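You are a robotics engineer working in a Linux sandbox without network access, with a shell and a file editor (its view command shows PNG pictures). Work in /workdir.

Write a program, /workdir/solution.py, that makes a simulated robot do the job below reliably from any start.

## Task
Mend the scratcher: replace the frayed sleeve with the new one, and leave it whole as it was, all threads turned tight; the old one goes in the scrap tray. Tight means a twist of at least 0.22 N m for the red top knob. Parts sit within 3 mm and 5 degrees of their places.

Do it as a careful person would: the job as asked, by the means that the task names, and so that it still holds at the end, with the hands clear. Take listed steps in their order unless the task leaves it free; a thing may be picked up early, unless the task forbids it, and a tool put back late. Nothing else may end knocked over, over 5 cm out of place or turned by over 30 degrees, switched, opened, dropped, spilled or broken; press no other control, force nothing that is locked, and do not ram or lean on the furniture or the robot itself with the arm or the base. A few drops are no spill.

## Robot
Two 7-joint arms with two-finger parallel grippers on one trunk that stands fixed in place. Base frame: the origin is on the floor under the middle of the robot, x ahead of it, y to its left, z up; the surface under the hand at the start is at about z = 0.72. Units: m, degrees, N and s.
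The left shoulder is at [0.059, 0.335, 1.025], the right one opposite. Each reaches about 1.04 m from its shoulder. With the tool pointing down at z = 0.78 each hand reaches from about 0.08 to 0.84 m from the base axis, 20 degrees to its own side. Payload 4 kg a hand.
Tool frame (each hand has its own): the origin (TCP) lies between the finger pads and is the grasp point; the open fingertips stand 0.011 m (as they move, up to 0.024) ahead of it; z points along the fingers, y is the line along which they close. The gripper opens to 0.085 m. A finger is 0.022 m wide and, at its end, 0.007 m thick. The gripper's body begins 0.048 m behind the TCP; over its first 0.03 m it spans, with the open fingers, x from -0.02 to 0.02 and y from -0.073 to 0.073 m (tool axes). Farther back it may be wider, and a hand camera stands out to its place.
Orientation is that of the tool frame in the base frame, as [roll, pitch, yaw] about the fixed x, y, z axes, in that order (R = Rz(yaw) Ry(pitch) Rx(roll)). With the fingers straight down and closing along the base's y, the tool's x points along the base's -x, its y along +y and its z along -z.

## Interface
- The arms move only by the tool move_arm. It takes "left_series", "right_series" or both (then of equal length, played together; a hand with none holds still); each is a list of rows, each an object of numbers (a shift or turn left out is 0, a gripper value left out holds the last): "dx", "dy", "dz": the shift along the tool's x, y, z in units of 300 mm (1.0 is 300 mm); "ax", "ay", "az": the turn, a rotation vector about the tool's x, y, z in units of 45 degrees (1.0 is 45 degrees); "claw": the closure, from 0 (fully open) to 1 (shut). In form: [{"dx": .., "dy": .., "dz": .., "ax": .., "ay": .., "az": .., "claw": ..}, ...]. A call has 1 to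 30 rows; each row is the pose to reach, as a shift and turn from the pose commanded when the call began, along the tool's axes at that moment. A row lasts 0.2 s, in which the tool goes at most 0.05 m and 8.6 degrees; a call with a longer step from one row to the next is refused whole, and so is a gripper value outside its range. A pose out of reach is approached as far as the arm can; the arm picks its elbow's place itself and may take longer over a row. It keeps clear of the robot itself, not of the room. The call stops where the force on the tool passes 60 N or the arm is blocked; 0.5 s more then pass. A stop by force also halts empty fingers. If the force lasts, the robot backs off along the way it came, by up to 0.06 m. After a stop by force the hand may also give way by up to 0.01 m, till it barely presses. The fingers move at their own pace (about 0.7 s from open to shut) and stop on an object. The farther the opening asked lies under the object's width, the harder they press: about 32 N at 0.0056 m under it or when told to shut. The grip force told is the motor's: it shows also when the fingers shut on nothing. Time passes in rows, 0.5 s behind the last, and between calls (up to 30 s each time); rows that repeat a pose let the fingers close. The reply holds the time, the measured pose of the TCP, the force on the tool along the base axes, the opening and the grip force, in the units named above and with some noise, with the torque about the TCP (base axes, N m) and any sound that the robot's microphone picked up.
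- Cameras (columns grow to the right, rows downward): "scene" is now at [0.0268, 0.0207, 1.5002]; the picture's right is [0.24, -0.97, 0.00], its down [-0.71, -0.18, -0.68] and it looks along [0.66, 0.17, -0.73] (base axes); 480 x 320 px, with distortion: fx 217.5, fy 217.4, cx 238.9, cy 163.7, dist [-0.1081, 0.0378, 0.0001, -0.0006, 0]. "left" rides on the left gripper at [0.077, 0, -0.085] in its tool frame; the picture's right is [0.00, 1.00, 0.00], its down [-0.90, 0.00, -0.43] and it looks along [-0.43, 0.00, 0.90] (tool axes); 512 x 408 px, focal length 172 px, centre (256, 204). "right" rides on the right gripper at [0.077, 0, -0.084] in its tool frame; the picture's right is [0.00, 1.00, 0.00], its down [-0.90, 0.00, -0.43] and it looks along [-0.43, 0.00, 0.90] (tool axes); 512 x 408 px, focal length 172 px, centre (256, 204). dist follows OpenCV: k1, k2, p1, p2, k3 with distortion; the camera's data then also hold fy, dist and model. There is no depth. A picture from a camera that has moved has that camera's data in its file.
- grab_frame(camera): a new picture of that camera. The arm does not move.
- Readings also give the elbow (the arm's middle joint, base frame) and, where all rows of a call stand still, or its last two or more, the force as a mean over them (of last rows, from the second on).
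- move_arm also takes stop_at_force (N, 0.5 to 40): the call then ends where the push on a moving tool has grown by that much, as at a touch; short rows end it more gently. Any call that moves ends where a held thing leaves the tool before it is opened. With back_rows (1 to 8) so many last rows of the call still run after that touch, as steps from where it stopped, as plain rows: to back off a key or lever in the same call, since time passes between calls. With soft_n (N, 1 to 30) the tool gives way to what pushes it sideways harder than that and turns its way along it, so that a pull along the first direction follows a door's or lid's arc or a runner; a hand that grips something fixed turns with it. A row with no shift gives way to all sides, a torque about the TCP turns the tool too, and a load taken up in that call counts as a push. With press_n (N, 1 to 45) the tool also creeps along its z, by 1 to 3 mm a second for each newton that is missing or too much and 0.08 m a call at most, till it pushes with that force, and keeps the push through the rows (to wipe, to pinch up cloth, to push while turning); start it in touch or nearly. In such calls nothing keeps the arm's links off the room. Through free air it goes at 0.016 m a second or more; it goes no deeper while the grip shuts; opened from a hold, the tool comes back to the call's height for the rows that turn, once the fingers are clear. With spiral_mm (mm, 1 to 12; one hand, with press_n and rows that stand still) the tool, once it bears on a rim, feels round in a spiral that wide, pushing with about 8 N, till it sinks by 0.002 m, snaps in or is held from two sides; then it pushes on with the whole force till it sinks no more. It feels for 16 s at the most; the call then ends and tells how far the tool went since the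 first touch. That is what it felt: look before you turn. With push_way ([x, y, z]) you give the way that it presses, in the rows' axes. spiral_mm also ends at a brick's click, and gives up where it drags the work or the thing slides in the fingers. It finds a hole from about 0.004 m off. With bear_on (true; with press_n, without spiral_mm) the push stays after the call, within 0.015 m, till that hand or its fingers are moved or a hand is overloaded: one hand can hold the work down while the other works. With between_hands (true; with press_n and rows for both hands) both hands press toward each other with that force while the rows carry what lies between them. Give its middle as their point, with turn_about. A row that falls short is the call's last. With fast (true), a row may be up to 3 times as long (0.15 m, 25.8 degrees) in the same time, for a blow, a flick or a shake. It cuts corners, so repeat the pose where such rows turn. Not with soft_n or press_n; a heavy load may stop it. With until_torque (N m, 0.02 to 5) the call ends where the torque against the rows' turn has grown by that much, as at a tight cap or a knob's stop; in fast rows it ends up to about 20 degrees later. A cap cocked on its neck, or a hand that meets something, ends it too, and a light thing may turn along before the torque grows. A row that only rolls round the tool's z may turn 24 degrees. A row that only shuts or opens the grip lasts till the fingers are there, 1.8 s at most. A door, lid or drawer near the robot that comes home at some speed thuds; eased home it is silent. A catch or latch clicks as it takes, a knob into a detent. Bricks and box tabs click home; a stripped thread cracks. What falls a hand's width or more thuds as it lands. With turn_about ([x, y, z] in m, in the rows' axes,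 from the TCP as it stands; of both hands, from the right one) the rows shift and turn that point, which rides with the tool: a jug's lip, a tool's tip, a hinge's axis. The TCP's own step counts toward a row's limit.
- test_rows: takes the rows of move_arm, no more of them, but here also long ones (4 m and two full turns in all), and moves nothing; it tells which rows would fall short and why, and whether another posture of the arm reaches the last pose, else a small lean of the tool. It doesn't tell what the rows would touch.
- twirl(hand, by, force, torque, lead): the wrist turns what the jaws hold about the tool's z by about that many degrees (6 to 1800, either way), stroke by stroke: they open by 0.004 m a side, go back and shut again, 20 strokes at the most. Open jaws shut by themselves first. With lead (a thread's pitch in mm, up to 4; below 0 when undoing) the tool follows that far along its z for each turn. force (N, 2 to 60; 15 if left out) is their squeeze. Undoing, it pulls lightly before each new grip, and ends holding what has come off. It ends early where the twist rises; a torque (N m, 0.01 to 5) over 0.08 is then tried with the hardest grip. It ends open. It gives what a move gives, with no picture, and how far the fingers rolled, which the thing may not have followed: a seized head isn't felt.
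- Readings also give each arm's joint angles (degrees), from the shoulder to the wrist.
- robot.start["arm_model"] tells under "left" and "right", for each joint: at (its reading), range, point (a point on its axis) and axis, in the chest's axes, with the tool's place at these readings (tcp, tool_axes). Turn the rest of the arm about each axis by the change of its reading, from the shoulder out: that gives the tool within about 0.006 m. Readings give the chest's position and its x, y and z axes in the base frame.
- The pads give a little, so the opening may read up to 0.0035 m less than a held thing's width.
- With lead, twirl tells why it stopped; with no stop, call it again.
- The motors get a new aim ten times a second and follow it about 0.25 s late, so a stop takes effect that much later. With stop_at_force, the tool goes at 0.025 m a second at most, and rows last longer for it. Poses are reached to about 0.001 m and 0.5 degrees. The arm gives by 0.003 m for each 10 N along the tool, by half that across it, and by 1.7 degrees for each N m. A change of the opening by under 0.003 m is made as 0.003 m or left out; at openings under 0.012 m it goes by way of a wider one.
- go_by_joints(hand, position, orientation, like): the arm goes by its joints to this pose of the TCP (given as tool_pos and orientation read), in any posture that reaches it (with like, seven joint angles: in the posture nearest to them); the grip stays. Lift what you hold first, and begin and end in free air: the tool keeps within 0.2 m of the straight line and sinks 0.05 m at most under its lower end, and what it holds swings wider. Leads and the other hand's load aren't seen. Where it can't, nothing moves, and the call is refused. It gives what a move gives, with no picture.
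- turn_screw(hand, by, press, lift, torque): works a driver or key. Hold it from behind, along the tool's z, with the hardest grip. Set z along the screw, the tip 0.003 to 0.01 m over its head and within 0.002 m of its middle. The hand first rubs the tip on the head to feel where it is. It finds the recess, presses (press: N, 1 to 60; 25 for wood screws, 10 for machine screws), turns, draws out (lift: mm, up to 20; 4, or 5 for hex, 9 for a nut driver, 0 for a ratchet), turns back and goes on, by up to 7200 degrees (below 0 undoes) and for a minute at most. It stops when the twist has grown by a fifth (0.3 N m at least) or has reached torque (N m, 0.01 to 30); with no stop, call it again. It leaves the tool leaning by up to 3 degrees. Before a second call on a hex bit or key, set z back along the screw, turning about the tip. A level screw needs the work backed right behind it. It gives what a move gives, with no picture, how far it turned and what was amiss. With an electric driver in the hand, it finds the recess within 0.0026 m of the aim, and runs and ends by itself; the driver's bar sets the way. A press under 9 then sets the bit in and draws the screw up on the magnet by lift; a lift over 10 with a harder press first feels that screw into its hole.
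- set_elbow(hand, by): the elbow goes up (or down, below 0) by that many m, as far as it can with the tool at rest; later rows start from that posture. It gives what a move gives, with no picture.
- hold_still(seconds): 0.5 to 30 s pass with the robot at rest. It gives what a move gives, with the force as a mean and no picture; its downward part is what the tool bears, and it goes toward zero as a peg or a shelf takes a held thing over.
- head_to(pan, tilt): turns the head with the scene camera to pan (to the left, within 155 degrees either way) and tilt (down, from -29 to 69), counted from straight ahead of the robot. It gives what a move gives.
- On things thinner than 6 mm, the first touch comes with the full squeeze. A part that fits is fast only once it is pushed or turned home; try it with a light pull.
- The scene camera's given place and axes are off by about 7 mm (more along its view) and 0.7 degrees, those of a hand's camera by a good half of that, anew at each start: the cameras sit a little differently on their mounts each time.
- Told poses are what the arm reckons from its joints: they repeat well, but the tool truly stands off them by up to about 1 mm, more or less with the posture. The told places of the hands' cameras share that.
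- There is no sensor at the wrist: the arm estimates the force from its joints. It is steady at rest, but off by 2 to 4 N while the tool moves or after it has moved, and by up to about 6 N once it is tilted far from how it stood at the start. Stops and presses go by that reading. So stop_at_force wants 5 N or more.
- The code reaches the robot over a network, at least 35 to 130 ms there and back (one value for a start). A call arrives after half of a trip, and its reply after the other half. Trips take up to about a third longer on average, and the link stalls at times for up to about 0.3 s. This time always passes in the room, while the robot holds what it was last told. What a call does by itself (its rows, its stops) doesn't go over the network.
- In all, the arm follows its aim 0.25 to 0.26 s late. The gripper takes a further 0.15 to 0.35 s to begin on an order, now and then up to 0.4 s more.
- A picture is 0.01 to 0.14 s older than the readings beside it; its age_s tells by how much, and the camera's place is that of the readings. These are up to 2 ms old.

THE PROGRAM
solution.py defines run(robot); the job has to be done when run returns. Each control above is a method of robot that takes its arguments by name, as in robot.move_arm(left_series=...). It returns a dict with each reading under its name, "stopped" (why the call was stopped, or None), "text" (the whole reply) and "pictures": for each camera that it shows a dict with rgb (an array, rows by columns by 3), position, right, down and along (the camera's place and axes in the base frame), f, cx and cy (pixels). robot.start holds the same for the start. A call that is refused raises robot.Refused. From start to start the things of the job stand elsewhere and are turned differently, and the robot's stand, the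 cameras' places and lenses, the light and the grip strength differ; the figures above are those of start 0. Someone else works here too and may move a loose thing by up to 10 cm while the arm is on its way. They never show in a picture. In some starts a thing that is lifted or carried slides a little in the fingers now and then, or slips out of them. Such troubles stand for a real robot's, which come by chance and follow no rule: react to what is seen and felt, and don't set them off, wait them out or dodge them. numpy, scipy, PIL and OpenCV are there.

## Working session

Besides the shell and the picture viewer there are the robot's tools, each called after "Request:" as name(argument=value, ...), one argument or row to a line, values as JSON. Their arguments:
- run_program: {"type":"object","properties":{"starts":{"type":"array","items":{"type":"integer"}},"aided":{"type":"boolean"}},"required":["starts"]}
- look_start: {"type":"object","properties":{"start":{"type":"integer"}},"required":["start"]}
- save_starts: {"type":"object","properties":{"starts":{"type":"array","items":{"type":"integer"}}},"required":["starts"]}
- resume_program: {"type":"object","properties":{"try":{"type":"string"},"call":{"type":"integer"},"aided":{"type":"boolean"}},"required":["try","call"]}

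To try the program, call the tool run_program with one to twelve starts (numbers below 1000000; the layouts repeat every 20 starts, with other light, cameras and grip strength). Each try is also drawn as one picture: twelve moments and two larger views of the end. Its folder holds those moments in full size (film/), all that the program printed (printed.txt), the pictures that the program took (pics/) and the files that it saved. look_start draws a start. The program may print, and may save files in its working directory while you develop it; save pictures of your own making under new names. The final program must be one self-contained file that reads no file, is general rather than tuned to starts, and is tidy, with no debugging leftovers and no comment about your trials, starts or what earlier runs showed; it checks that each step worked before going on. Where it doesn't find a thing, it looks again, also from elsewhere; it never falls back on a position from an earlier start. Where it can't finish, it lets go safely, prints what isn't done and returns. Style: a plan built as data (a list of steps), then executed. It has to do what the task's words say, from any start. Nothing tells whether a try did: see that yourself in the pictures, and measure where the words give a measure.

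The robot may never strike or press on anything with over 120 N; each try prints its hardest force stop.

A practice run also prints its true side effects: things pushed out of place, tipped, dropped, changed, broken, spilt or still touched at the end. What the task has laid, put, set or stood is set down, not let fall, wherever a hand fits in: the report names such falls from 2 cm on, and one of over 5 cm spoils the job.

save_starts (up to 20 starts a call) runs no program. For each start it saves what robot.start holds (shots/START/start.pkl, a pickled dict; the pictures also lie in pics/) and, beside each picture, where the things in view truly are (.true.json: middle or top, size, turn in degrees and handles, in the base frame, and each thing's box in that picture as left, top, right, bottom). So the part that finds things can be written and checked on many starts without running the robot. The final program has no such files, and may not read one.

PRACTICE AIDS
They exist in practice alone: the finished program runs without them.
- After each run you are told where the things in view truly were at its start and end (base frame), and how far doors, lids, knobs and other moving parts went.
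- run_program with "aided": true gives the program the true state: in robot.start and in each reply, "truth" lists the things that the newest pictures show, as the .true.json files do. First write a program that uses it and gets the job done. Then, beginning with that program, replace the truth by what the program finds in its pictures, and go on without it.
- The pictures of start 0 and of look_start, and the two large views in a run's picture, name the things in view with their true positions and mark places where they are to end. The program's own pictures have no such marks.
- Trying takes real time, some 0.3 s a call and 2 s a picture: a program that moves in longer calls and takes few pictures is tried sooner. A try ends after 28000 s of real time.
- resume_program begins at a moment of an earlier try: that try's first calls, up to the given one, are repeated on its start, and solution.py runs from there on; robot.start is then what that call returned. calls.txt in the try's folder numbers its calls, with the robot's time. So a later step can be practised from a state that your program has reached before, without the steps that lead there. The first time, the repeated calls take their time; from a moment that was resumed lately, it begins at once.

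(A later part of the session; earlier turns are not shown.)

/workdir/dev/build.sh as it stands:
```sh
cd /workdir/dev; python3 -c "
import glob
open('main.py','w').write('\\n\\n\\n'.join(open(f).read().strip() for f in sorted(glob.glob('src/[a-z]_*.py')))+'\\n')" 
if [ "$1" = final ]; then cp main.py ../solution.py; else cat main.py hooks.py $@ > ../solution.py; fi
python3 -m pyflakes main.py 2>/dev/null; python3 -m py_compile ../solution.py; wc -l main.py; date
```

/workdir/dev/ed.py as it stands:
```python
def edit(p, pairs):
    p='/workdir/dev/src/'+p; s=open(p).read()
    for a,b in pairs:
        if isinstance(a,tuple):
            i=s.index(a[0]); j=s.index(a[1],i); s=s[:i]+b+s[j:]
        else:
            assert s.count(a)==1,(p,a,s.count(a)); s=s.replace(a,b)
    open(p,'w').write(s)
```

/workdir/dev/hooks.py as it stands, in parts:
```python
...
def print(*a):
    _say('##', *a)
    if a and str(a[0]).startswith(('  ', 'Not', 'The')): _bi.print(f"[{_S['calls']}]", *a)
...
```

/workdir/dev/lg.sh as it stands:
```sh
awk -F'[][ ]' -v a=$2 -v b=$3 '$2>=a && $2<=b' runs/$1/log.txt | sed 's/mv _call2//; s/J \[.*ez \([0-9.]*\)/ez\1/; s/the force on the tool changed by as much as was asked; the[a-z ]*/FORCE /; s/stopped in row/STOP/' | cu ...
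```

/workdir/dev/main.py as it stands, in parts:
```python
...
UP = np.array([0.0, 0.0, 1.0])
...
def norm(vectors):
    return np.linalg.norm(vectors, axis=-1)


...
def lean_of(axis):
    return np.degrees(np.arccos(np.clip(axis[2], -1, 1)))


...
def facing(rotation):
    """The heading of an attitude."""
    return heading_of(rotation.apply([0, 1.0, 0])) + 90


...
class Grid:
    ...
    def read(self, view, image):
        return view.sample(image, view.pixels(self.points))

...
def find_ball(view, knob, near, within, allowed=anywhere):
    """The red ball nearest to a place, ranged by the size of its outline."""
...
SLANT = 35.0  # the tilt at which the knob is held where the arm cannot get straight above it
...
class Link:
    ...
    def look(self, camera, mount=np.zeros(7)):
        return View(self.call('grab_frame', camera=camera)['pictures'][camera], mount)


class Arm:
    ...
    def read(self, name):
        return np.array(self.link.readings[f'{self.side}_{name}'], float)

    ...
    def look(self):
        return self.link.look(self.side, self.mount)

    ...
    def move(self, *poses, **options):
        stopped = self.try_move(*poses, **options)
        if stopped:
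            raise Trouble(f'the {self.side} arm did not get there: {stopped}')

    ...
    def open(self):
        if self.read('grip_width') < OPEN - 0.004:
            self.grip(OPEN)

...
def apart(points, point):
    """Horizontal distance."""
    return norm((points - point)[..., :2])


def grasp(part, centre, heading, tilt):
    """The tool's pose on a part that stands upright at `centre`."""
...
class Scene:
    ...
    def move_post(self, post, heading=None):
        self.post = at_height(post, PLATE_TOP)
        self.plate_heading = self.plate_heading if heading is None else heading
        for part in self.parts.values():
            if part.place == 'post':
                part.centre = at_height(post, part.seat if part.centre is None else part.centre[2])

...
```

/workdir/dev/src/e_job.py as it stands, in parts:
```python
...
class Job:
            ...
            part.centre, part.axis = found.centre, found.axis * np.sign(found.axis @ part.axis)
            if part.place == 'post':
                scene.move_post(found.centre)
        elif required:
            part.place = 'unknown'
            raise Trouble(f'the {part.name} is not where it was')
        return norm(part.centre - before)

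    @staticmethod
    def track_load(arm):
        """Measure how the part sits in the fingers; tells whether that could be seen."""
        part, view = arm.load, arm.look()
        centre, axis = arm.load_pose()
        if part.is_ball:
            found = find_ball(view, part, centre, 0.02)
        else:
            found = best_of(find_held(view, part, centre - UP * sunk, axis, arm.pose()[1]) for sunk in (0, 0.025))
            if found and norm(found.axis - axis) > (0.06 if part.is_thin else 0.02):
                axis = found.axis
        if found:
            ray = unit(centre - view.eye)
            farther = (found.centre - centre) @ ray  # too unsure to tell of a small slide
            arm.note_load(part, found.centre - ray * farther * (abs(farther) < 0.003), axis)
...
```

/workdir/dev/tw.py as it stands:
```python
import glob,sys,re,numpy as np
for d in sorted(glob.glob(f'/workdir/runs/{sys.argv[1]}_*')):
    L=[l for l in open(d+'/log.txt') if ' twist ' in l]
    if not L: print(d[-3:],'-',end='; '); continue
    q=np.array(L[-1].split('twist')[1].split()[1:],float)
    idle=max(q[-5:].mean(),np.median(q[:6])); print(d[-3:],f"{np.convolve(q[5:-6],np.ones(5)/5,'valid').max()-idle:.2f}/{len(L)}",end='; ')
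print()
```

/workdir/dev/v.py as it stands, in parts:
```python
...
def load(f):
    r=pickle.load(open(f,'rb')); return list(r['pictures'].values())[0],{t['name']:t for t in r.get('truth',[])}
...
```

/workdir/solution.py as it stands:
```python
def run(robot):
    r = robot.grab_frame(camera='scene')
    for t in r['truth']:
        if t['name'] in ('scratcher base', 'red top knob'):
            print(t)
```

```bash
cd /workdir; sh dev/build.sh; grep -E "^\[(5[2-9]|6[0-9]) " runs/038_start132/log.txt | cut -c1-170; echo; grep -E "^\[(5[2-9]|6[0-9]) " runs/036_start112/log.txt | cut -c1-170; echo;  grep -E "^\[(5[2-9]|6[0-9]) " runs/037_start124/log.txt | cut -c1-170; python3 - <<'E'
import pickle
s=pickle.load(open('shots/0/start.pkl','rb'))
print([j['range'] for j in s['arm_model']['right']['joints']] if 'joints' in s['arm_model']['right'] else s['arm_model']['right'].keys())
E
```

```text
1793 main.py
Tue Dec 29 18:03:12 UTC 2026
[52 104s]  mv grip r 1 [0.3555, -0.1302, 0.9344] F [0.2, 0.8, -0.3] Tz 0.29 w 0.0645 0.1 J [20, 16, -18, 112, 6, 54, 80] ez 1.43  
[53 108s]  mv revolve r 11 [0.3557, -0.1297, 0.9344] F [0.2, -0.1, -0.3] Tz 0.12 w 0.0645 0.1 J [89, 55, 105, 114, -52, 88, -97] ez 1.26  
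[54 110s]  mv grip r 1 [0.3545, -0.1289, 0.9344] F [-0.4, 2.2, -0.5] Tz 0.01 w 0.0473 24.1 J [89, 55, 105, 114, -52, 88, -96] ez 1.26  
[55 114s]  mv revolve r 14 [0.3556, -0.1325, 0.9352] F [-3.8, -6.0, -2.3] Tz 0.17 w 0.0468 23.2 J [-18, 55, -98, 111, 55, 84, 101] ez 1.27  
[56 116s]  mv grip r 1 [0.3559, -0.1327, 0.9353] F [0.8, 0.6, -0.7] Tz 0.09 w 0.0645 0.1 J [-18, 55, -98, 111, 55, 84, 101] ez 1.27  
[57 121s]  mv revolve r 14 [0.355, -0.1295, 0.9357] F [0.8, -0.5, 0.3] Tz 0.12 w 0.0645 0.1 J [91, 51, 102, 114, -50, 83, -100] ez 1.29  
[58 123s]  mv grip r 1 [0.357, -0.1317, 0.9361] F [2.8, -3.8, 2.4] Tz 0.04 w 0.0476 24.4 J [90, 51, 102, 114, -50, 83, -100] ez 1.29  
[59 128s]  mv revolve r 14 [0.3561, -0.133, 0.9366] F [1.4, -5.2, -0.1] Tz 0.26 w 0.0476 23.9 J [-17, 58, -101, 111, 57, 88, 98] ez 1.25  
[60 130s]  mv grip r 1 [0.3562, -0.1333, 0.9366] F [0.9, 0.4, -0.3] Tz 0.24 w 0.0645 0.1 J [-17, 59, -101, 111, 57, 88, 98] ez 1.25  
[61 134s]  mv revolve r 14 [0.3556, -0.1297, 0.9367] F [0.4, -0.1, -0.4] Tz 0.17 w 0.0645 0.1 J [91, 48, 99, 114, -48, 80, -103] ez 1.3  
[62 135s]  mv pinch r 1 [0.3539, -0.1285, 0.9366] F [0.2, 0.5, -0.5] Tz 0.16 w 0.0645 0.1 J [91, 48, 99, 114, -48, 81, -103] ez 1.3  
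[63 137s]  mv grip r 1 [0.3573, -0.1303, 0.9378] F [5.0, -3.6, 1.2] Tz 0.19 w 0.0473 24.0 J [91, 48, 99, 114, -48, 80, -103] ez 1.3  
[64 142s]  mv revolve r 14 [0.356, -0.1255, 0.9376] F [2.7, 5.5, -2.3] Tz 0.04 w 0.046 21.6 J [-16, 57, -100, 110, 56, 87, 99] ez 1.26  
[65 144s]  mv grip r 1 [0.3559, -0.1247, 0.937] F [-0.3, -1.1, -0.2] Tz 0.14 w 0.064 0.0 J [-16, 57, -100, 110, 56, 87, 99] ez 1.26  
[66 149s]  mv revolve r 14 [0.3547, -0.1275, 0.9381] F [0.1, 0.7, -0.2] Tz 0.03 w 0.064 0.0 J [90, 52, 103, 113, -50, 85, -99] ez 1.28  
[67 150s]  mv pinch r 1 [0.3536, -0.1321, 0.9381] F [-0.3, 0.0, -0.4] Tz 0.14 w 0.064 0.1 J [90, 51, 103, 114, -50, 85, -98] ez 1.28  
[68 151s]  mv grip r 1 [0.3499, -0.1293, 0.9386] F [-7.3, 5.0, 1.5] Tz 0.19 w 0.0476 24.2 J [90, 51, 103, 114, -50, 85, -98] ez 1.28  
[69 156s]  mv revolve r 14 [0.352, -0.137, 0.9394] F [-5.1, -8.1, 2.1] Tz -0.02 w 0.0473 24.4 J [-18, 51, -95, 111, 51, 81, 104] ez 1.3  

[52 100s]  mv reach_round r 1 [0.3536, -0.1305, 0.9339] F [-0.2, -0.1, 1.5] Tz -0.12 w 0.0852 0.1 J [19, 16, -18, 112, 6, 53, 79] ez 1.43  
[53 101s]  mv grip r 1 [0.3536, -0.1305, 0.934] F [-0.3, -0.2, 1.4] Tz -0.12 w 0.0645 0.0 J [19, 16, -18, 112, 6, 53, 79] ez 1.43  
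[54 105s]  mv revolve r 11 [0.3541, -0.1299, 0.9343] F [0.2, -0.1, 1.3] Tz 0.0 w 0.0645 0.0 J [90, 55, 105, 114, -52, 87, -96] ez 1.26  
[55 107s]  mv grip r 1 [0.3539, -0.1298, 0.9342] F [1.6, 0.3, 1.1] Tz -0.13 w 0.0471 39.1 J [90, 55, 105, 114, -52, 87, -97] ez 1.26  
[56 112s]  mv revolve r 14 [0.3526, -0.1309, 0.935] F [-4.4, -2.9, 0.0] Tz -0.2 w 0.0471 38.6 J [-17, 55, -98, 111, 55, 84, 101] ez 1.27  
[57 114s]  mv grip r 1 [0.3527, -0.131, 0.935] F [0.3, -1.6, 1.3] Tz -0.15 w 0.0648 0.0 J [-17, 55, -98, 111, 55, 84, 101] ez 1.27  
[58 118s]  mv revolve r 14 [0.3537, -0.1295, 0.9352] F [0.2, -0.7, 1.1] Tz -0.14 w 0.0648 0.1 J [91, 49, 100, 114, -49, 82, -102] ez 1.3  
[59 119s]  mv pinch r 1 [0.3548, -0.1296, 0.9353] F [-1.1, -1.3, 0.2] Tz -0.09 w 0.0648 0.0 J [90, 49, 100, 114, -49, 82, -101] ez 1.3  
[60 121s]  mv grip r 1 [0.3551, -0.1295, 0.9356] F [0.0, -1.3, 0.8] Tz -0.08 w 0.0477 38.7 J [90, 49, 100, 114, -48, 82, -102] ez 1.3  
[61 126s]  mv revolve r 14 [0.3553, -0.1309, 0.9366] F [0.5, -3.4, -1.4] Tz 0.04 w 0.0477 39.8 J [-18, 51, -94, 111, 52, 80, 104] ez 1.29  
[62 128s]  mv grip r 1 [0.3553, -0.1309, 0.9366] F [0.2, -1.2, 1.0] Tz 0.0 w 0.0645 0.0 J [-18, 51, -94, 111, 52, 80, 104] ez 1.29  
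[63 132s]  mv revolve r 14 [0.3547, -0.1301, 0.9371] F [-0.5, -1.0, 2.2] Tz -0.19 w 0.0645 0.0 J [91, 47, 99, 114, -48, 80, -103] ez 1.3  
[64 134s]  mv grip r 1 [0.3551, -0.1302, 0.9373] F [0.2, -2.4, 4.5] Tz -0.09 w 0.0468 38.8 J [91, 47, 99, 114, -47, 80, -103] ez 1.31  
[65 139s]  mv revolve r 14 [0.3549, -0.131, 0.9375] F [-0.4, -3.2, -0.7] Tz -0.13 w 0.0459 36.4 J [-19, 47, -90, 111, 49, 76, 108] ez 1.32  
[66 140s]  mv grip r 1 [0.3551, -0.1299, 0.9375] F [0.4, -0.1, 1.4] Tz 0.0 w 0.0639 0.0 J [-18, 47, -90, 110, 48, 76, 108] ez 1.32  
[67 145s]  mv revolve r 14 [0.3555, -0.1295, 0.9376] F [0.6, -1.2, 1.1] Tz -0.2 w 0.0639 0.0 J [91, 46, 97, 114, -46, 78, -104] ez 1.31  
[68 147s]  mv grip r 1 [0.3551, -0.13, 0.9378] F [0.4, -0.7, 1.1] Tz -0.21 w 0.0471 39.2 J [91, 46, 97, 114, -46, 78, -104] ez 1.31  
[69 152s]  mv revolve r 14 [0.3555, -0.1312, 0.9386] F [-1.0, -3.4, -0.2] Tz -0.12 w 0.0471 39.1 J [-18, 52, -96, 111, 53, 81, 103] ez 1.29  

[52 100s]  mv grip r 1 [0.5345, -0.0832, 0.9345] F [0.3, 0.7, 1.7] Tz -0.08 w 0.0477 33.7 J [64, 56, 81, 79, -55, 89, -120] ez 1.26  
[53 106s]  mv revolve r 14 [0.5347, -0.0834, 0.9357] F [-0.5, 2.0, -0.6] Tz 0.02 w 0.0477 33.6 J [-4, 54, -71, 76, 51, 83, 125] ez 1.28  
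[54 107s]  mv grip r 1 [0.5347, -0.0834, 0.9357] F [0.6, 0.7, -0.7] Tz -0.01 w 0.0639 0.0 J [-4, 54, -71, 76, 51, 83, 125] ez 1.28  
[55 112s]  mv revolve r 14 [0.5346, -0.0833, 0.9356] F [0.3, 0.7, -1.1] Tz 0.09 w 0.0639 0.1 J [63, 52, 74, 79, -49, 84, -123] ez 1.28  
[56 114s]  mv grip r 1 [0.5347, -0.0833, 0.9355] F [-0.6, 0.3, -0.6] Tz 0.06 w 0.0471 33.4 J [62, 52, 74, 79, -49, 84, -123] ez 1.28  
[57 119s]  mv revolve r 14 [0.5344, -0.0833, 0.9367] F [-0.8, 2.0, -0.2] Tz 0.01 w 0.0471 33.1 J [-4, 54, -71, 76, 51, 84, 125] ez 1.28  
[58 120s]  mv grip r 1 [0.5345, -0.0833, 0.9368] F [0.2, 0.9, -0.2] Tz -0.02 w 0.0639 0.1 J [-4, 54, -71, 76, 51, 84, 125] ez 1.28  
[59 125s]  mv revolve r 14 [0.5346, -0.0837, 0.937] F [0.6, 1.7, 0.3] Tz -0.05 w 0.0639 0.0 J [62, 52, 74, 79, -49, 84, -123] ez 1.28  
[60 127s]  mv grip r 1 [0.5344, -0.0833, 0.9367] F [-0.7, 2.6, 2.1] Tz 0.04 w 0.0465 33.1 J [62, 52, 74, 79, -49, 84, -123] ez 1.28  
[61 132s]  mv revolve r 14 [0.5344, -0.0836, 0.9376] F [-0.7, 1.6, -1.2] Tz -0.14 w 0.0465 32.7 J [-4, 54, -71, 76, 51, 84, 125] ez 1.28  
[62 134s]  mv grip r 1 [0.5345, -0.0836, 0.9377] F [0.3, 1.6, -1.2] Tz -0.15 w 0.0639 0.1 J [-4, 54, -71, 76, 51, 84, 125] ez 1.28  
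[63 139s]  mv revolve r 14 [0.5347, -0.0833, 0.9371] F [0.2, 0.5, -0.7] Tz -0.03 w 0.0639 0.1 J [62, 52, 74, 79, -49, 84, -123] ez 1.28  
[64 141s]  mv grip r 1 [0.5347, -0.0834, 0.9372] F [0.0, 0.6, -0.6] Tz -0.03 w 0.0477 33.6 J [62, 52, 74, 79, -49, 84, -123] ez 1.28  
[65 146s]  mv revolve r 14 [0.5348, -0.0832, 0.9383] F [0.1, 0.4, 0.1] Tz -0.04 w 0.0477 33.8 J [-4, 54, -72, 75, 51, 84, 125] ez 1.27  
[66 147s]  mv grip r 1 [0.5348, -0.0832, 0.9384] F [0.5, 0.2, 0.1] Tz 0.0 w 0.0639 0.0 J [-4, 54, -71, 75, 51, 84, 125] ez 1.28  
[67 153s]  mv revolve r 14 [0.5341, -0.0831, 0.9386] F [1.0, 1.8, -0.2] Tz 0.07 w 0.0645 0.0 J [62, 50, 72, 79, -47, 83, -124] ez 1.29  
[68 154s]  mv grip r 1 [0.5344, -0.0833, 0.9385] F [1.3, 1.3, -0.1] Tz 0.1 w 0.0471 32.8 J [62, 50, 72, 79, -47, 83, -124] ez 1.29  
[69 160s]  mv revolve r 14 [0.5344, -0.0835, 0.94] F [-0.3, 1.3, -0.2] Tz -0.05 w 0.0471 33.1 J [-5, 58, -79, 76, 57, 88, 122] ez 1.25  
dict_keys(['at', 'range', 'point', 'axis', 'slides', 'tcp', 'tool_axes'])
```

```bash
cd /workdir; grep -n "^def \|^class " dev/src/b_vision.py; sed -n '/^def find_ball/,/^def knob_pose/p' dev/src/b_vision.py
```

```text
7:class View:
120:def anywhere(_points):
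124:class Grid:
143:def correlate(image, kernel):
153:def arc(radius, z, angles):
157:def segment(start, end, count):
161:def joined(pieces):
165:def plate_outline(eye):
176:def cylinder_outline(radius, bottom, top, eye):
191:def post_outline(eye):
197:def part_outline(part, eye):
215:def fit_outline(view, outline, centre, turn, spread, reaches, frame=Rotation.identity()):
245:def fit_part(view, part, centre, axis, spread, reaches=(4, 3, 2, 2), frame=Rotation.identity()):
253:def find_slab(view, colour, half, middle, within):
269:def find_plate(view, near, within):
279:def find_tray(view, near, within):
285:def red_outlines(view):
292:def find_ball(view, knob, near, within, allowed=anywhere):
312:def knob_pose(views, knob, near):
341:def edge_directions(view, grid):
349:def find_standing(view, part, near, within, allowed=anywhere):
367:def fit_leaning(view, part, flat):
380:def find_held(view, part, centre, axis, tool):
394:def find_stud(view, near):
403:def fit_lying(view, part, rope, near):
419:def find_lying(view, part, near, within, allowed=anywhere):
432:def fit_mount(sightings, height):
def find_ball(view, knob, near, within, allowed=anywhere):
    """The red ball nearest to a place, ranged by the size of its outline."""
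    balls = []
    for rays in red_outlines(view):
        weight = np.ones(len(rays))
        for _ in range(10):  # the rays that graze a ball form a cone; cuts lie inside it
            cone = np.linalg.lstsq(rays * weight[:, None], weight, rcond=None)[0]
            opening = np.arccos(min(0.999999, 1 / norm(cone)))
            inside = (opening - np.arccos(np.clip(rays @ unit(cone), -1, 1))) / opening
            weight = 1 / (1 + (np.maximum(inside, 0) / 0.03) ** 2)
        centre = view.eye + unit(cone) * knob.radius / np.sin(opening + 0.3 / view.focal[0])
        if norm(centre - near) > within + 0.15 * norm(centre - view.eye):
            continue
        centre, _, share = fit_part(view, knob, centre, unit(view.eye - centre), (0.02, 0.02, 0.02, 0, 0, 0))
        centre = centre + (centre - view.eye) * view.shrink * norm(centre - view.eye)
        if share > 0.45 and allowed(centre):
            balls.append(Sighting(centre, knob.axis, share))
    return min(balls, key=lambda ball: norm(ball.centre - near), default=None)


def knob_pose(views, knob, near):
```

```bash
cd /workdir; cp -r dev/src dev/src_v3; python3 - <<'E'
exec(open('dev/ed.py').read())
edit('e_job.py',[('''    @staticmethod
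    def pinch(arm, knob, width):
        """Centre the fingers on the knob if they are open, and close them."""
        pose = grasp(knob, knob.centre, facing(arm.aim[1]), round(lean_of(arm.aim[1].apply(-UP)) / SLANT) * SLANT)
        if arm.read('grip_width') > 0.055 and norm(pose[0] - arm.aim[0]) > 0.0008:
            arm.move(pose)
''','''    def pinch(self, arm, knob, width):
        """Close the fingers on the knob. Open ones are first centred by sight, lest they drag the scratcher."""
        if arm.read('grip_width') > 0.055:
            found = find_ball(arm.look(), knob, knob.centre, 0.012)
            if found:
                self.scene.move_post(found.centre)
            tilt = round(lean_of(arm.aim[1].apply(-UP)) / SLANT) * SLANT
            pose = grasp(knob, knob.centre, facing(arm.aim[1]), tilt)
            if norm(pose[0] - arm.aim[0]) > 0.0008:
                arm.move(pose)
''')])
E
sh dev/build.sh
```

```text
1797 main.py
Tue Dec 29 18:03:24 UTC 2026
```

Request:
run_program(
  starts=[132,112,119,139,127,124],
  aided=true,
)

```text
start 132: the program ran to its end; ended at 660 s after 334 calls; force stops 0; side effects: none; picture: runs/042_start132/film.png
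truly, at the start (base frame, m): scratcher base middle [0.355, -0.129, 0.822], turned -88.0 degrees; new sleeve middle [0.457, -0.381, 0.759], turned 128.0 degrees; wooden collar middle [0.355, -0.129, 0.827], turned -88.0 degrees; blue sleeve middle [0.355, -0.129, 0.873], turned -88.0 degrees; red top knob middle [0.355, -0.129, 0.932], turned -88.0 degrees; frayed sleeve middle [0.355, -0.129, 0.781], turned -88.0 degrees; claw scrap top [0.49, 0.31, 0.724], turned -90.0 degrees; leaflet middle [0.719, 0.232, 0.853], turned -78.0 degrees
truly, at the end (base frame, m): scratcher base middle [0.355, -0.133, 0.822], turned -88.0 degrees; new sleeve middle [0.356, -0.133, 0.781], turned 176.0 degrees; wooden collar middle [0.355, -0.133, 0.827], turned -85.0 degrees; blue sleeve middle [0.355, -0.133, 0.873], turned -43.0 degrees; red top knob middle [0.355, -0.133, 0.932], turned -60.0 degrees; frayed sleeve middle [0.49, 0.31, 0.763], turned -54.0 degrees; claw scrap top [0.49, 0.31, 0.724], turned -90.0 degrees; scrap tray middle [0.49, 0.31, 0.737], turned -90.0 degrees; leaflet middle [0.719, 0.232, 0.853], turned -78.0 degrees
[334] The scratcher is mended.

start 112: the program ran to its end; ended at 753 s after 383 calls; force stops 0; side effects: none; picture: runs/042_start112/film.png
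truly, at the start (base frame, m): scratcher base middle [0.355, -0.129, 0.822], turned -88.0 degrees; new sleeve middle [0.457, -0.381, 0.759], turned 128.0 degrees; wooden collar middle [0.355, -0.129, 0.827], turned -88.0 degrees; blue sleeve middle [0.355, -0.129, 0.873], turned -88.0 degrees; red top knob middle [0.355, -0.129, 0.932], turned -88.0 degrees; frayed sleeve middle [0.355, -0.129, 0.781], turned -88.0 degrees; claw scrap top [0.49, 0.31, 0.724], turned -90.0 degrees
truly, at the end (base frame, m): scratcher base middle [0.353, -0.132, 0.822], turned -89.0 degrees; new sleeve middle [0.354, -0.132, 0.781], turned 171.0 degrees; wooden collar middle [0.353, -0.132, 0.827], turned -84.0 degrees; blue sleeve middle [0.353, -0.132, 0.873], turned -44.0 degrees; red top knob middle [0.353, -0.132, 0.932], turned -65.0 degrees; frayed sleeve middle [0.491, 0.307, 0.763], turned -58.0 degrees; claw scrap top [0.49, 0.31, 0.724], turned -90.0 degrees; scrap tray middle [0.49, 0.31, 0.737], turned -90.0 degrees; leaflet middle [0.719, 0.232, 0.853], turned -78.0 degrees
[146]   the frayed sleeve slipped out of the left hand
[164]   the frayed sleeve slipped out of the left hand
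[182]   the frayed sleeve slipped out of the left hand
[383] The scratcher is mended.

start 119: the program ran to its end; ended at 845 s after 449 calls; force stops 0; side effects: none; picture: runs/042_start119/film.png
truly, at the start (base frame, m): scratcher base middle [0.682, -0.061, 0.822], turned -13.0 degrees; new sleeve middle [0.755, -0.272, 0.759], turned 109.0 degrees; wooden collar middle [0.682, -0.061, 0.827], turned -13.0 degrees; blue sleeve middle [0.682, -0.061, 0.873], turned -13.0 degrees; red top knob middle [0.682, -0.061, 0.932], turned -13.0 degrees; frayed sleeve middle [0.682, -0.061, 0.781], turned -13.0 degrees; claw scrap top [0.64, 0.36, 0.724], turned -90.0 degrees
truly, at the end (base frame, m): scratcher base middle [0.671, -0.063, 0.822], turned -12.0 degrees; new sleeve middle [0.672, -0.063, 0.781], turned 129.0 degrees; wooden collar middle [0.672, -0.063, 0.827], turned -11.0 degrees; blue sleeve middle [0.671, -0.063, 0.873], turned -12.0 degrees; red top knob middle [0.671, -0.063, 0.932], turned 29.0 degrees; frayed sleeve middle [0.646, 0.364, 0.763], turned 17.0 degrees; claw scrap top [0.64, 0.36, 0.724], turned -90.0 degrees; scrap tray middle [0.64, 0.36, 0.737], turned -90.0 degrees
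[449] The scratcher is mended.

start 139: the program ran to its end; ended at 897 s after 477 calls; force stops 0; side effects: none; picture: runs/042_start139/film.png
truly, at the start (base frame, m): scratcher base middle [0.682, -0.061, 0.822], turned -13.0 degrees; new sleeve middle [0.755, -0.272, 0.759], turned 109.0 degrees; wooden collar middle [0.682, -0.061, 0.827], turned -13.0 degrees; blue sleeve middle [0.682, -0.061, 0.873], turned -13.0 degrees; red top knob middle [0.682, -0.061, 0.932], turned -13.0 degrees; frayed sleeve middle [0.682, -0.061, 0.781], turned -13.0 degrees; claw scrap top [0.64, 0.36, 0.724], turned -90.0 degrees
truly, at the end (base frame, m): scratcher base middle [0.684, -0.059, 0.822], turned -10.0 degrees; new sleeve middle [0.685, -0.059, 0.781], turned 134.0 degrees; wooden collar middle [0.683, -0.059, 0.827], turned -13.0 degrees; blue sleeve middle [0.684, -0.06, 0.873], turned -26.0 degrees; red top knob middle [0.684, -0.059, 0.932], turned 51.0 degrees; frayed sleeve middle [0.636, 0.369, 0.763], turned 18.0 degrees; claw scrap top [0.64, 0.36, 0.724], turned -90.0 degrees; scrap tray middle [0.64, 0.36, 0.737], turned -90.0 degrees
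[264]   the blue sleeve slipped out of the right hand
[477] The scratcher is mended.

start 127: the program ran to its end; ended at 663 s after 332 calls; force stops 0; side effects: none; picture: runs/042_start127/film.png
truly, at the start (base frame, m): scratcher base middle [0.482, 0.044, 0.822], turned -50.0 degrees; new sleeve middle [0.718, -0.238, 0.759], turned 133.0 degrees; wooden collar middle [0.482, 0.044, 0.827], turned -50.0 degrees; blue sleeve middle [0.482, 0.044, 0.873], turned -50.0 degrees; red top knob middle [0.482, 0.044, 0.932], turned -50.0 degrees; frayed sleeve middle [0.482, 0.044, 0.781], turned -50.0 degrees; claw scrap top [0.59, 0.41, 0.724], turned -90.0 degrees
truly, at the end (base frame, m): scratcher base middle [0.482, 0.044, 0.822], turned -51.0 degrees; new sleeve middle [0.482, 0.044, 0.781], turned 166.0 degrees; wooden collar middle [0.482, 0.044, 0.827], turned -35.0 degrees; blue sleeve middle [0.482, 0.045, 0.873], turned -46.0 degrees; red top knob middle [0.482, 0.044, 0.932], turned -102.0 degrees; frayed sleeve middle [0.59, 0.406, 0.763], turned 0.0 degrees; claw scrap top [0.59, 0.41, 0.724], turned -90.0 degrees; scrap tray middle [0.59, 0.41, 0.737], turned -90.0 degrees
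[332] The scratcher is mended.

start 124: the program ran to its end; ended at 634 s after 325 calls; force stops 0; side effects: none; picture: runs/042_start124/film.png
truly, at the start (base frame, m): scratcher base middle [0.535, -0.084, 0.822], turned -69.0 degrees; new sleeve middle [0.682, -0.448, 0.759], turned -54.0 degrees; wooden collar middle [0.535, -0.084, 0.827], turned -69.0 degrees; blue sleeve middle [0.535, -0.084, 0.873], turned -69.0 degrees; red top knob middle [0.535, -0.084, 0.932], turned -69.0 degrees; frayed sleeve middle [0.535, -0.084, 0.781], turned -69.0 degrees; claw scrap top [0.64, 0.36, 0.724], turned -90.0 degrees
truly, at the end (base frame, m): scratcher base middle [0.535, -0.084, 0.822], turned -69.0 degrees; new sleeve middle [0.535, -0.083, 0.781], turned -9.0 degrees; wooden collar middle [0.536, -0.083, 0.827], turned -70.0 degrees; blue sleeve middle [0.535, -0.084, 0.873], turned -69.0 degrees; red top knob middle [0.535, -0.084, 0.932], turned -60.0 degrees; frayed sleeve middle [0.636, 0.361, 0.763], turned -30.0 degrees; claw scrap top [0.64, 0.36, 0.724], turned -90.0 degrees; scrap tray middle [0.64, 0.36, 0.737], turned -90.0 degrees
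[325] The scratcher is mended.
```

```bash
cd /workdir; sh dev/lg.sh 042_start119 35 175 150 | grep -E "find_ball|revolve|grip . 1.*w 0.04" | head -90
```

```text
[36 66s]  see find_ball red knob (0.8 -0.4 0.0) 1.00 lean 0/0 h 0
[38 69s]  see find_ball red knob (1.0 -0.6 -0.2) 1.00 lean 0/0 h 0
[40 74s]  mv revolve r 15 [0.6791, -0.0553, 0.9372] F [-1.6, 1.5, -0.4] Tz 0.21 w 0.0645 0.0 ez1.16  
[41 74s]  see find_ball red knob (1.5 -2.0 -1.1) 0.98 lean 0/0 h 0
[43 77s]  mv grip r 1 [0.6796, -0.0568, 0.9371] F [-1.0, 5.0, -0.5] Tz -0.03 w 0.0473 31.2 ez1.16  
[44 81s]  mv revolve r 19 [0.6844, -0.0678, 0.9376] F [0.8, 3.8, 0.3] Tz -0.29 w 0.0468 23.2 ez1.25  
[46 87s]  mv revolve r 19 [0.6797, -0.0588, 0.9379] F [-0.8, 0.5, 0.3] Tz 0.19 w 0.0647 0.1 ez1.19  
[47 87s]  see find_ball red knob (1.7 -1.5 -0.5) 0.95 lean 0/0 h 0
[49 89s]  mv grip r 1 [0.6802, -0.0577, 0.9381] F [0.3, 0.3, -0.6] Tz 0.16 w 0.0463 26.3 ez1.19  
[50 93s]  mv revolve r 19 [0.684, -0.0668, 0.939] F [-1.4, 3.3, 2.6] Tz -0.17 w 0.0463 25.1 ez1.24  
[52 99s]  mv revolve r 19 [0.6799, -0.0581, 0.9376] F [-1.0, 0.4, -0.5] Tz 0.18 w 0.0645 0.1 ez1.2  
[53 99s]  see find_ball red knob (1.5 -2.5 -1.2) 0.97 lean 0/0 h 0
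[55 102s]  mv grip r 1 [0.68, -0.0577, 0.9387] F [2.8, 2.8, -1.8] Tz 0.19 w 0.046 23.2 ez1.2  
[56 106s]  mv revolve r 19 [0.6839, -0.067, 0.9399] F [2.2, 6.0, 0.1] Tz -0.08 w 0.046 22.9 ez1.24  
[58 113s]  mv revolve r 19 [0.6796, -0.0599, 0.9386] F [-2.1, 0.0, -0.8] Tz 0.25 w 0.0645 0.1 ez1.21  
[59 113s]  see find_ball red knob (1.0 -2.1 -0.2) 0.97 lean 0/0 h 0
[61 116s]  mv grip r 1 [0.68, -0.058, 0.939] F [0.9, 1.3, -0.9] Tz 0.3 w 0.046 23.2 ez1.21  
[62 120s]  mv revolve r 19 [0.6839, -0.0667, 0.94] F [0.0, 4.7, 1.2] Tz -0.22 w 0.046 23.1 ez1.24  
[64 126s]  mv revolve r 19 [0.6795, -0.0608, 0.9386] F [-1.1, -0.4, -0.5] Tz 0.23 w 0.0645 0.0 ez1.21  
[65 126s]  see find_ball red knob (0.9 -1.7 -0.4) 0.95 lean 0/0 h 0
[67 129s]  mv grip r 1 [0.6795, -0.0577, 0.9393] F [0.8, 0.1, -0.3] Tz 0.34 w 0.046 23.5 ez1.21  
[68 133s]  mv revolve r 19 [0.6835, -0.067, 0.9407] F [0.1, 5.5, 0.5] Tz -0.25 w 0.046 22.9 ez1.24  
[70 139s]  mv revolve r 19 [0.6796, -0.0603, 0.9398] F [-1.1, 0.3, 1.0] Tz 0.16 w 0.0645 0.2 ez1.2  
[71 139s]  see find_ball red knob (1.0 -1.8 -0.8) 0.97 lean 0/0 h 0
[73 142s]  mv grip r 1 [0.6801, -0.0584, 0.9399] F [0.7, 0.4, 0.2] Tz 0.35 w 0.046 23.2 ez1.2  
[74 146s]  mv revolve r 19 [0.6835, -0.0661, 0.9412] F [0.6, 4.3, 3.0] Tz -0.13 w 0.046 22.8 ez1.24  
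[76 152s]  mv revolve r 19 [0.6799, -0.0616, 0.9398] F [-1.4, 0.3, -0.7] Tz 0.26 w 0.0645 0.0 ez1.21  
[77 152s]  see find_ball red knob (0.9 -1.6 -1.0) 0.97 lean 0/0 h 0
[79 155s]  mv grip r 1 [0.6795, -0.0579, 0.9394] F [1.3, 1.6, -0.4] Tz 0.12 w 0.046 23.3 ez1.21  
[80 160s]  mv revolve r 19 [0.6836, -0.0665, 0.9409] F [1.2, 4.7, 2.1] Tz -0.2 w 0.046 22.6 ez1.24  
[82 166s]  mv revolve r 19 [0.6796, -0.0607, 0.9396] F [-1.7, -0.2, -0.3] Tz 0.3 w 0.0645 0.1 ez1.2  
[83 166s]  see find_ball red knob (1.4 -1.1 -1.2) 0.97 lean 0/0 h 0
[85 168s]  mv grip r 1 [0.6793, -0.0576, 0.941] F [2.1, 2.5, -0.8] Tz 0.15 w 0.046 23.1 ez1.21  
[86 173s]  mv revolve r 19 [0.6835, -0.0668, 0.9421] F [-1.4, 3.5, 2.8] Tz -0.39 w 0.046 23.3 ez1.24  
[88 179s]  mv revolve r 19 [0.6786, -0.0601, 0.9406] F [-2.4, 0.6, -0.6] Tz 0.24 w 0.0645 0.0 ez1.21  
[89 179s]  see find_ball red knob (1.9 -1.8 -0.9) 0.98 lean 0/0 h 0
[91 182s]  mv grip r 1 [0.6796, -0.058, 0.941] F [-0.6, 2.0, -0.2] Tz 0.24 w 0.046 23.0 ez1.21  
[92 186s]  mv revolve r 19 [0.6832, -0.0661, 0.9425] F [0.0, 6.4, 0.1] Tz -0.27 w 0.046 23.0 ez1.24  
[94 192s]  mv revolve r 19 [0.6792, -0.0603, 0.9405] F [-2.5, 0.5, 0.9] Tz 0.38 w 0.0645 0.1 ez1.21  
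[95 192s]  see find_ball red knob (1.5 -1.3 -0.5) 0.97 lean 0/0 h 0
[97 195s]  mv grip r 1 [0.6796, -0.0575, 0.9418] F [0.7, 1.1, 1.0] Tz 0.28 w 0.0463 23.4 ez1.21  
[98 200s]  mv revolve r 19 [0.6833, -0.0664, 0.9431] F [-2.2, 4.0, -0.6] Tz -0.32 w 0.046 23.3 ez1.24  
[100 206s]  mv revolve r 19 [0.6786, -0.0604, 0.9421] F [-1.7, 0.4, -0.1] Tz 0.19 w 0.0645 0.1 ez1.21  
[101 206s]  see find_ball red knob (1.0 -1.7 -0.8) 0.97 lean 0/0 h 0
[103 209s]  mv grip r 1 [0.6784, -0.0566, 0.9429] F [0.7, 2.1, 0.8] Tz 0.3 w 0.0463 23.5 ez1.21  
[104 213s]  mv revolve r 19 [0.6836, -0.0675, 0.9439] F [-1.8, 1.0, 3.4] Tz -0.28 w 0.046 23.1 ez1.24  
[106 219s]  mv revolve r 19 [0.6778, -0.0572, 0.942] F [-3.2, 0.2, -1.3] Tz 0.37 w 0.0645 0.1 ez1.21  
[107 219s]  see find_ball red knob (1.5 -2.5 -0.5) 1.00 lean 0/0 h 0
[109 222s]  mv grip r 1 [0.6789, -0.057, 0.9425] F [-0.6, 0.4, -1.3] Tz 0.38 w 0.0463 23.6 ez1.21  
[110 226s]  mv revolve r 19 [0.6832, -0.067, 0.9436] F [-1.7, 3.5, 1.1] Tz -0.33 w 0.0463 22.8 ez1.24  
[112 233s]  mv revolve r 19 [0.6783, -0.0592, 0.9433] F [-0.8, -0.6, 0.8] Tz 0.23 w 0.0645 0.1 ez1.21  
[113 233s]  see find_ball red knob (1.6 -2.7 -0.7) 1.00 lean 0/0 h 0
[115 235s]  mv grip r 1 [0.6796, -0.0581, 0.944] F [0.5, 0.9, -0.4] Tz 0.36 w 0.0463 23.0 ez1.21  
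[116 240s]  mv revolve r 19 [0.683, -0.0655, 0.9452] F [-1.5, 5.7, 2.0] Tz -0.3 w 0.046 23.1 ez1.24  
[117 240s]  mv grip r 1 [0.6829, -0.0656, 0.9452] F [-0.7, 6.8, 2.0] Tz -0.3 w 0.046 23.1 ez1.24  
[121 249s]  mv revolve r 19 [0.6832, -0.0607, 0.946] F [-2.0, -0.2, 0.0] Tz 0.26 w 0.0645 0.0 ez1.21  
[122 249s]  see find_ball red knob (1.6 -1.7 0.2) 0.98 lean 0/0 h 0
[124 252s]  mv grip r 1 [0.6759, -0.0582, 0.944] F [-0.5, -0.4, -0.3] Tz 0.19 w 0.0463 23.4 ez1.21  
[125 256s]  mv revolve r 19 [0.6805, -0.069, 0.9454] F [-2.5, 1.5, 2.0] Tz -0.25 w 0.0463 22.8 ez1.24  
[126 257s]  mv grip r 1 [0.6805, -0.069, 0.9454] F [-2.2, 2.5, 2.4] Tz -0.26 w 0.0463 22.7 ez1.24  
[130 266s]  mv revolve r 19 [0.6759, -0.0616, 0.9453] F [-1.0, -0.2, -0.7] Tz 0.21 w 0.0645 0.1 ez1.22  
[131 266s]  see find_ball red knob (1.2 -2.0 -0.4) 0.98 lean 0/0 h 0
[133 269s]  mv grip r 1 [0.6758, -0.0589, 0.9456] F [1.0, 2.4, 0.1] Tz 0.28 w 0.0463 23.4 ez1.22  
[134 274s]  mv revolve r 19 [0.6801, -0.0692, 0.9468] F [-2.6, 3.2, 2.3] Tz -0.34 w 0.0463 23.1 ez1.24  
[135 275s]  mv grip r 1 [0.6801, -0.0692, 0.9468] F [-2.5, 3.0, 2.6] Tz -0.34 w 0.0463 22.3 ez1.24  
[138 280s]  see find_ball red knob (0.2 -0.3 0.3) 0.90 lean 0/1 h 0
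[143 287s]  see find_ball red knob (0.9 -1.0 -0.5) 1.00 lean 0/0 h 0
```

```bash
cd /workdir; for s in 132 112 119 139 127 124; do echo $s; python3 - $s <<'E'
import sys,glob,pickle,numpy as np
d='runs/042_start'+sys.argv[1]
out=[]
for f in sorted(glob.glob(d+'/p0*.pkl')):
    p=pickle.load(open(f,'rb'))
    if 'pinch' in p['who']:
        t={x['name']:x for x in p['truth']}
        b=t.get('scratcher base')
        if b: out.append(f"{int(f[-8:-4])}:{b['centre'][0]*1e3:.0f},{b['centre'][1]*1e3:.0f},{b['yaw']:.0f}")
print(' '.join(out))
E
done; python3 dev/tw.py 042
```

```text
132
54:355,-129,-88 60:355,-130,-87 66:355,-131,-87 72:356,-132,-87 77:356,-132,-87 83:356,-132,-87 88:356,-132,-87 266:355,-132,-87 272:355,-132,-87 278:355,-132,-87 283:355,-133,-87 289:355,-133,-87 294:355,-133,-87 299:355,-132,-88 309:355,-132,-88
112
54:355,-129,-88 60:354,-130,-88 66:354,-130,-88 71:354,-130,-88 76:354,-130,-87 82:354,-131,-87 87:354,-131,-87 322:354,-131,-87 327:354,-131,-87 332:354,-131,-87 338:354,-131,-87 343:354,-132,-88 348:354,-132,-88 353:353,-132,-89 364:353,-132,-89
119
41:682,-61,-13 47:682,-61,-13 53:682,-61,-13 59:682,-61,-13 65:682,-61,-13 71:682,-61,-13 77:682,-61,-13 83:681,-61,-13 89:681,-61,-13 95:681,-61,-13 101:681,-60,-12 107:681,-60,-12 113:681,-60,-12 122:678,-62,-11 131:678,-62,-11 312:678,-62,-11 318:678,-63,-11 324:678,-63,-11 329:677,-64,-12 335:677,-64,-12 340:677,-64,-12 346:677,-64,-12 352:677,-64,-12 357:676,-64,-12 363:676,-64,-12 369:675,-62,-11 375:673,-61,-11 381:672,-62,-11 387:672,-62,-12 393:672,-62,-12 403:671,-62,-12 421:671,-62,-12 432:671,-62,-12
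139
41:682,-61,-13 47:681,-61,-13 53:681,-61,-12 58:681,-60,-12 64:682,-60,-12 70:682,-61,-12 76:683,-60,-12 82:683,-60,-12 88:683,-60,-12 94:683,-60,-11 100:684,-60,-11 106:684,-60,-11 111:684,-60,-11 117:685,-59,-10 123:685,-59,-10 345:685,-59,-10 351:685,-59,-10 357:685,-59,-10 363:685,-59,-10 369:685,-59,-10 375:685,-59,-10 381:685,-59,-10 386:685,-59,-10 391:684,-59,-10 396:684,-59,-10 402:684,-59,-10 407:684,-59,-10 413:684,-58,-10 418:684,-58,-10 424:684,-59,-10 434:684,-59,-10 449:684,-59,-10 460:684,-59,-10
127
53:482,44,-50 58:482,44,-50 64:481,44,-50 69:481,44,-50 74:481,44,-50 79:481,44,-50 84:481,44,-50 270:481,44,-50 276:481,44,-50 282:481,44,-50 287:481,44,-50 292:481,44,-50 297:481,44,-50 302:482,44,-50 313:482,44,-51
124
52:535,-84,-69 57:535,-84,-69 63:535,-84,-69 68:535,-84,-69 73:535,-84,-69 78:535,-84,-69 83:535,-84,-69 261:535,-84,-69 267:535,-84,-69 273:535,-84,-69 278:535,-84,-69 283:535,-84,-69 288:535,-84,-69 294:535,-83,-69 305:535,-84,-69
112 0.57/1; 119 0.33/2; 124 0.33/1; 127 0.35/1; 132 0.41/1; 139 0.41/2; 
```

```bash
cd /workdir; python3 - <<'E'
exec(open('dev/ed.py').read())
edit('e_job.py',[('''            found = find_ball(arm.look(), knob, knob.centre, 0.012)
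            if found:
                self.scene.move_post(found.centre)
''','''            found = find_ball(arm.look(), knob, knob.centre, 0.012)
            if found and apart(found.centre, knob.centre) > 0.0015:
                self.scene.move_post(found.centre)
''')])
E
sh dev/build.sh
```

```text
1797 main.py
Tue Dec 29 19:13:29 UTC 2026
```

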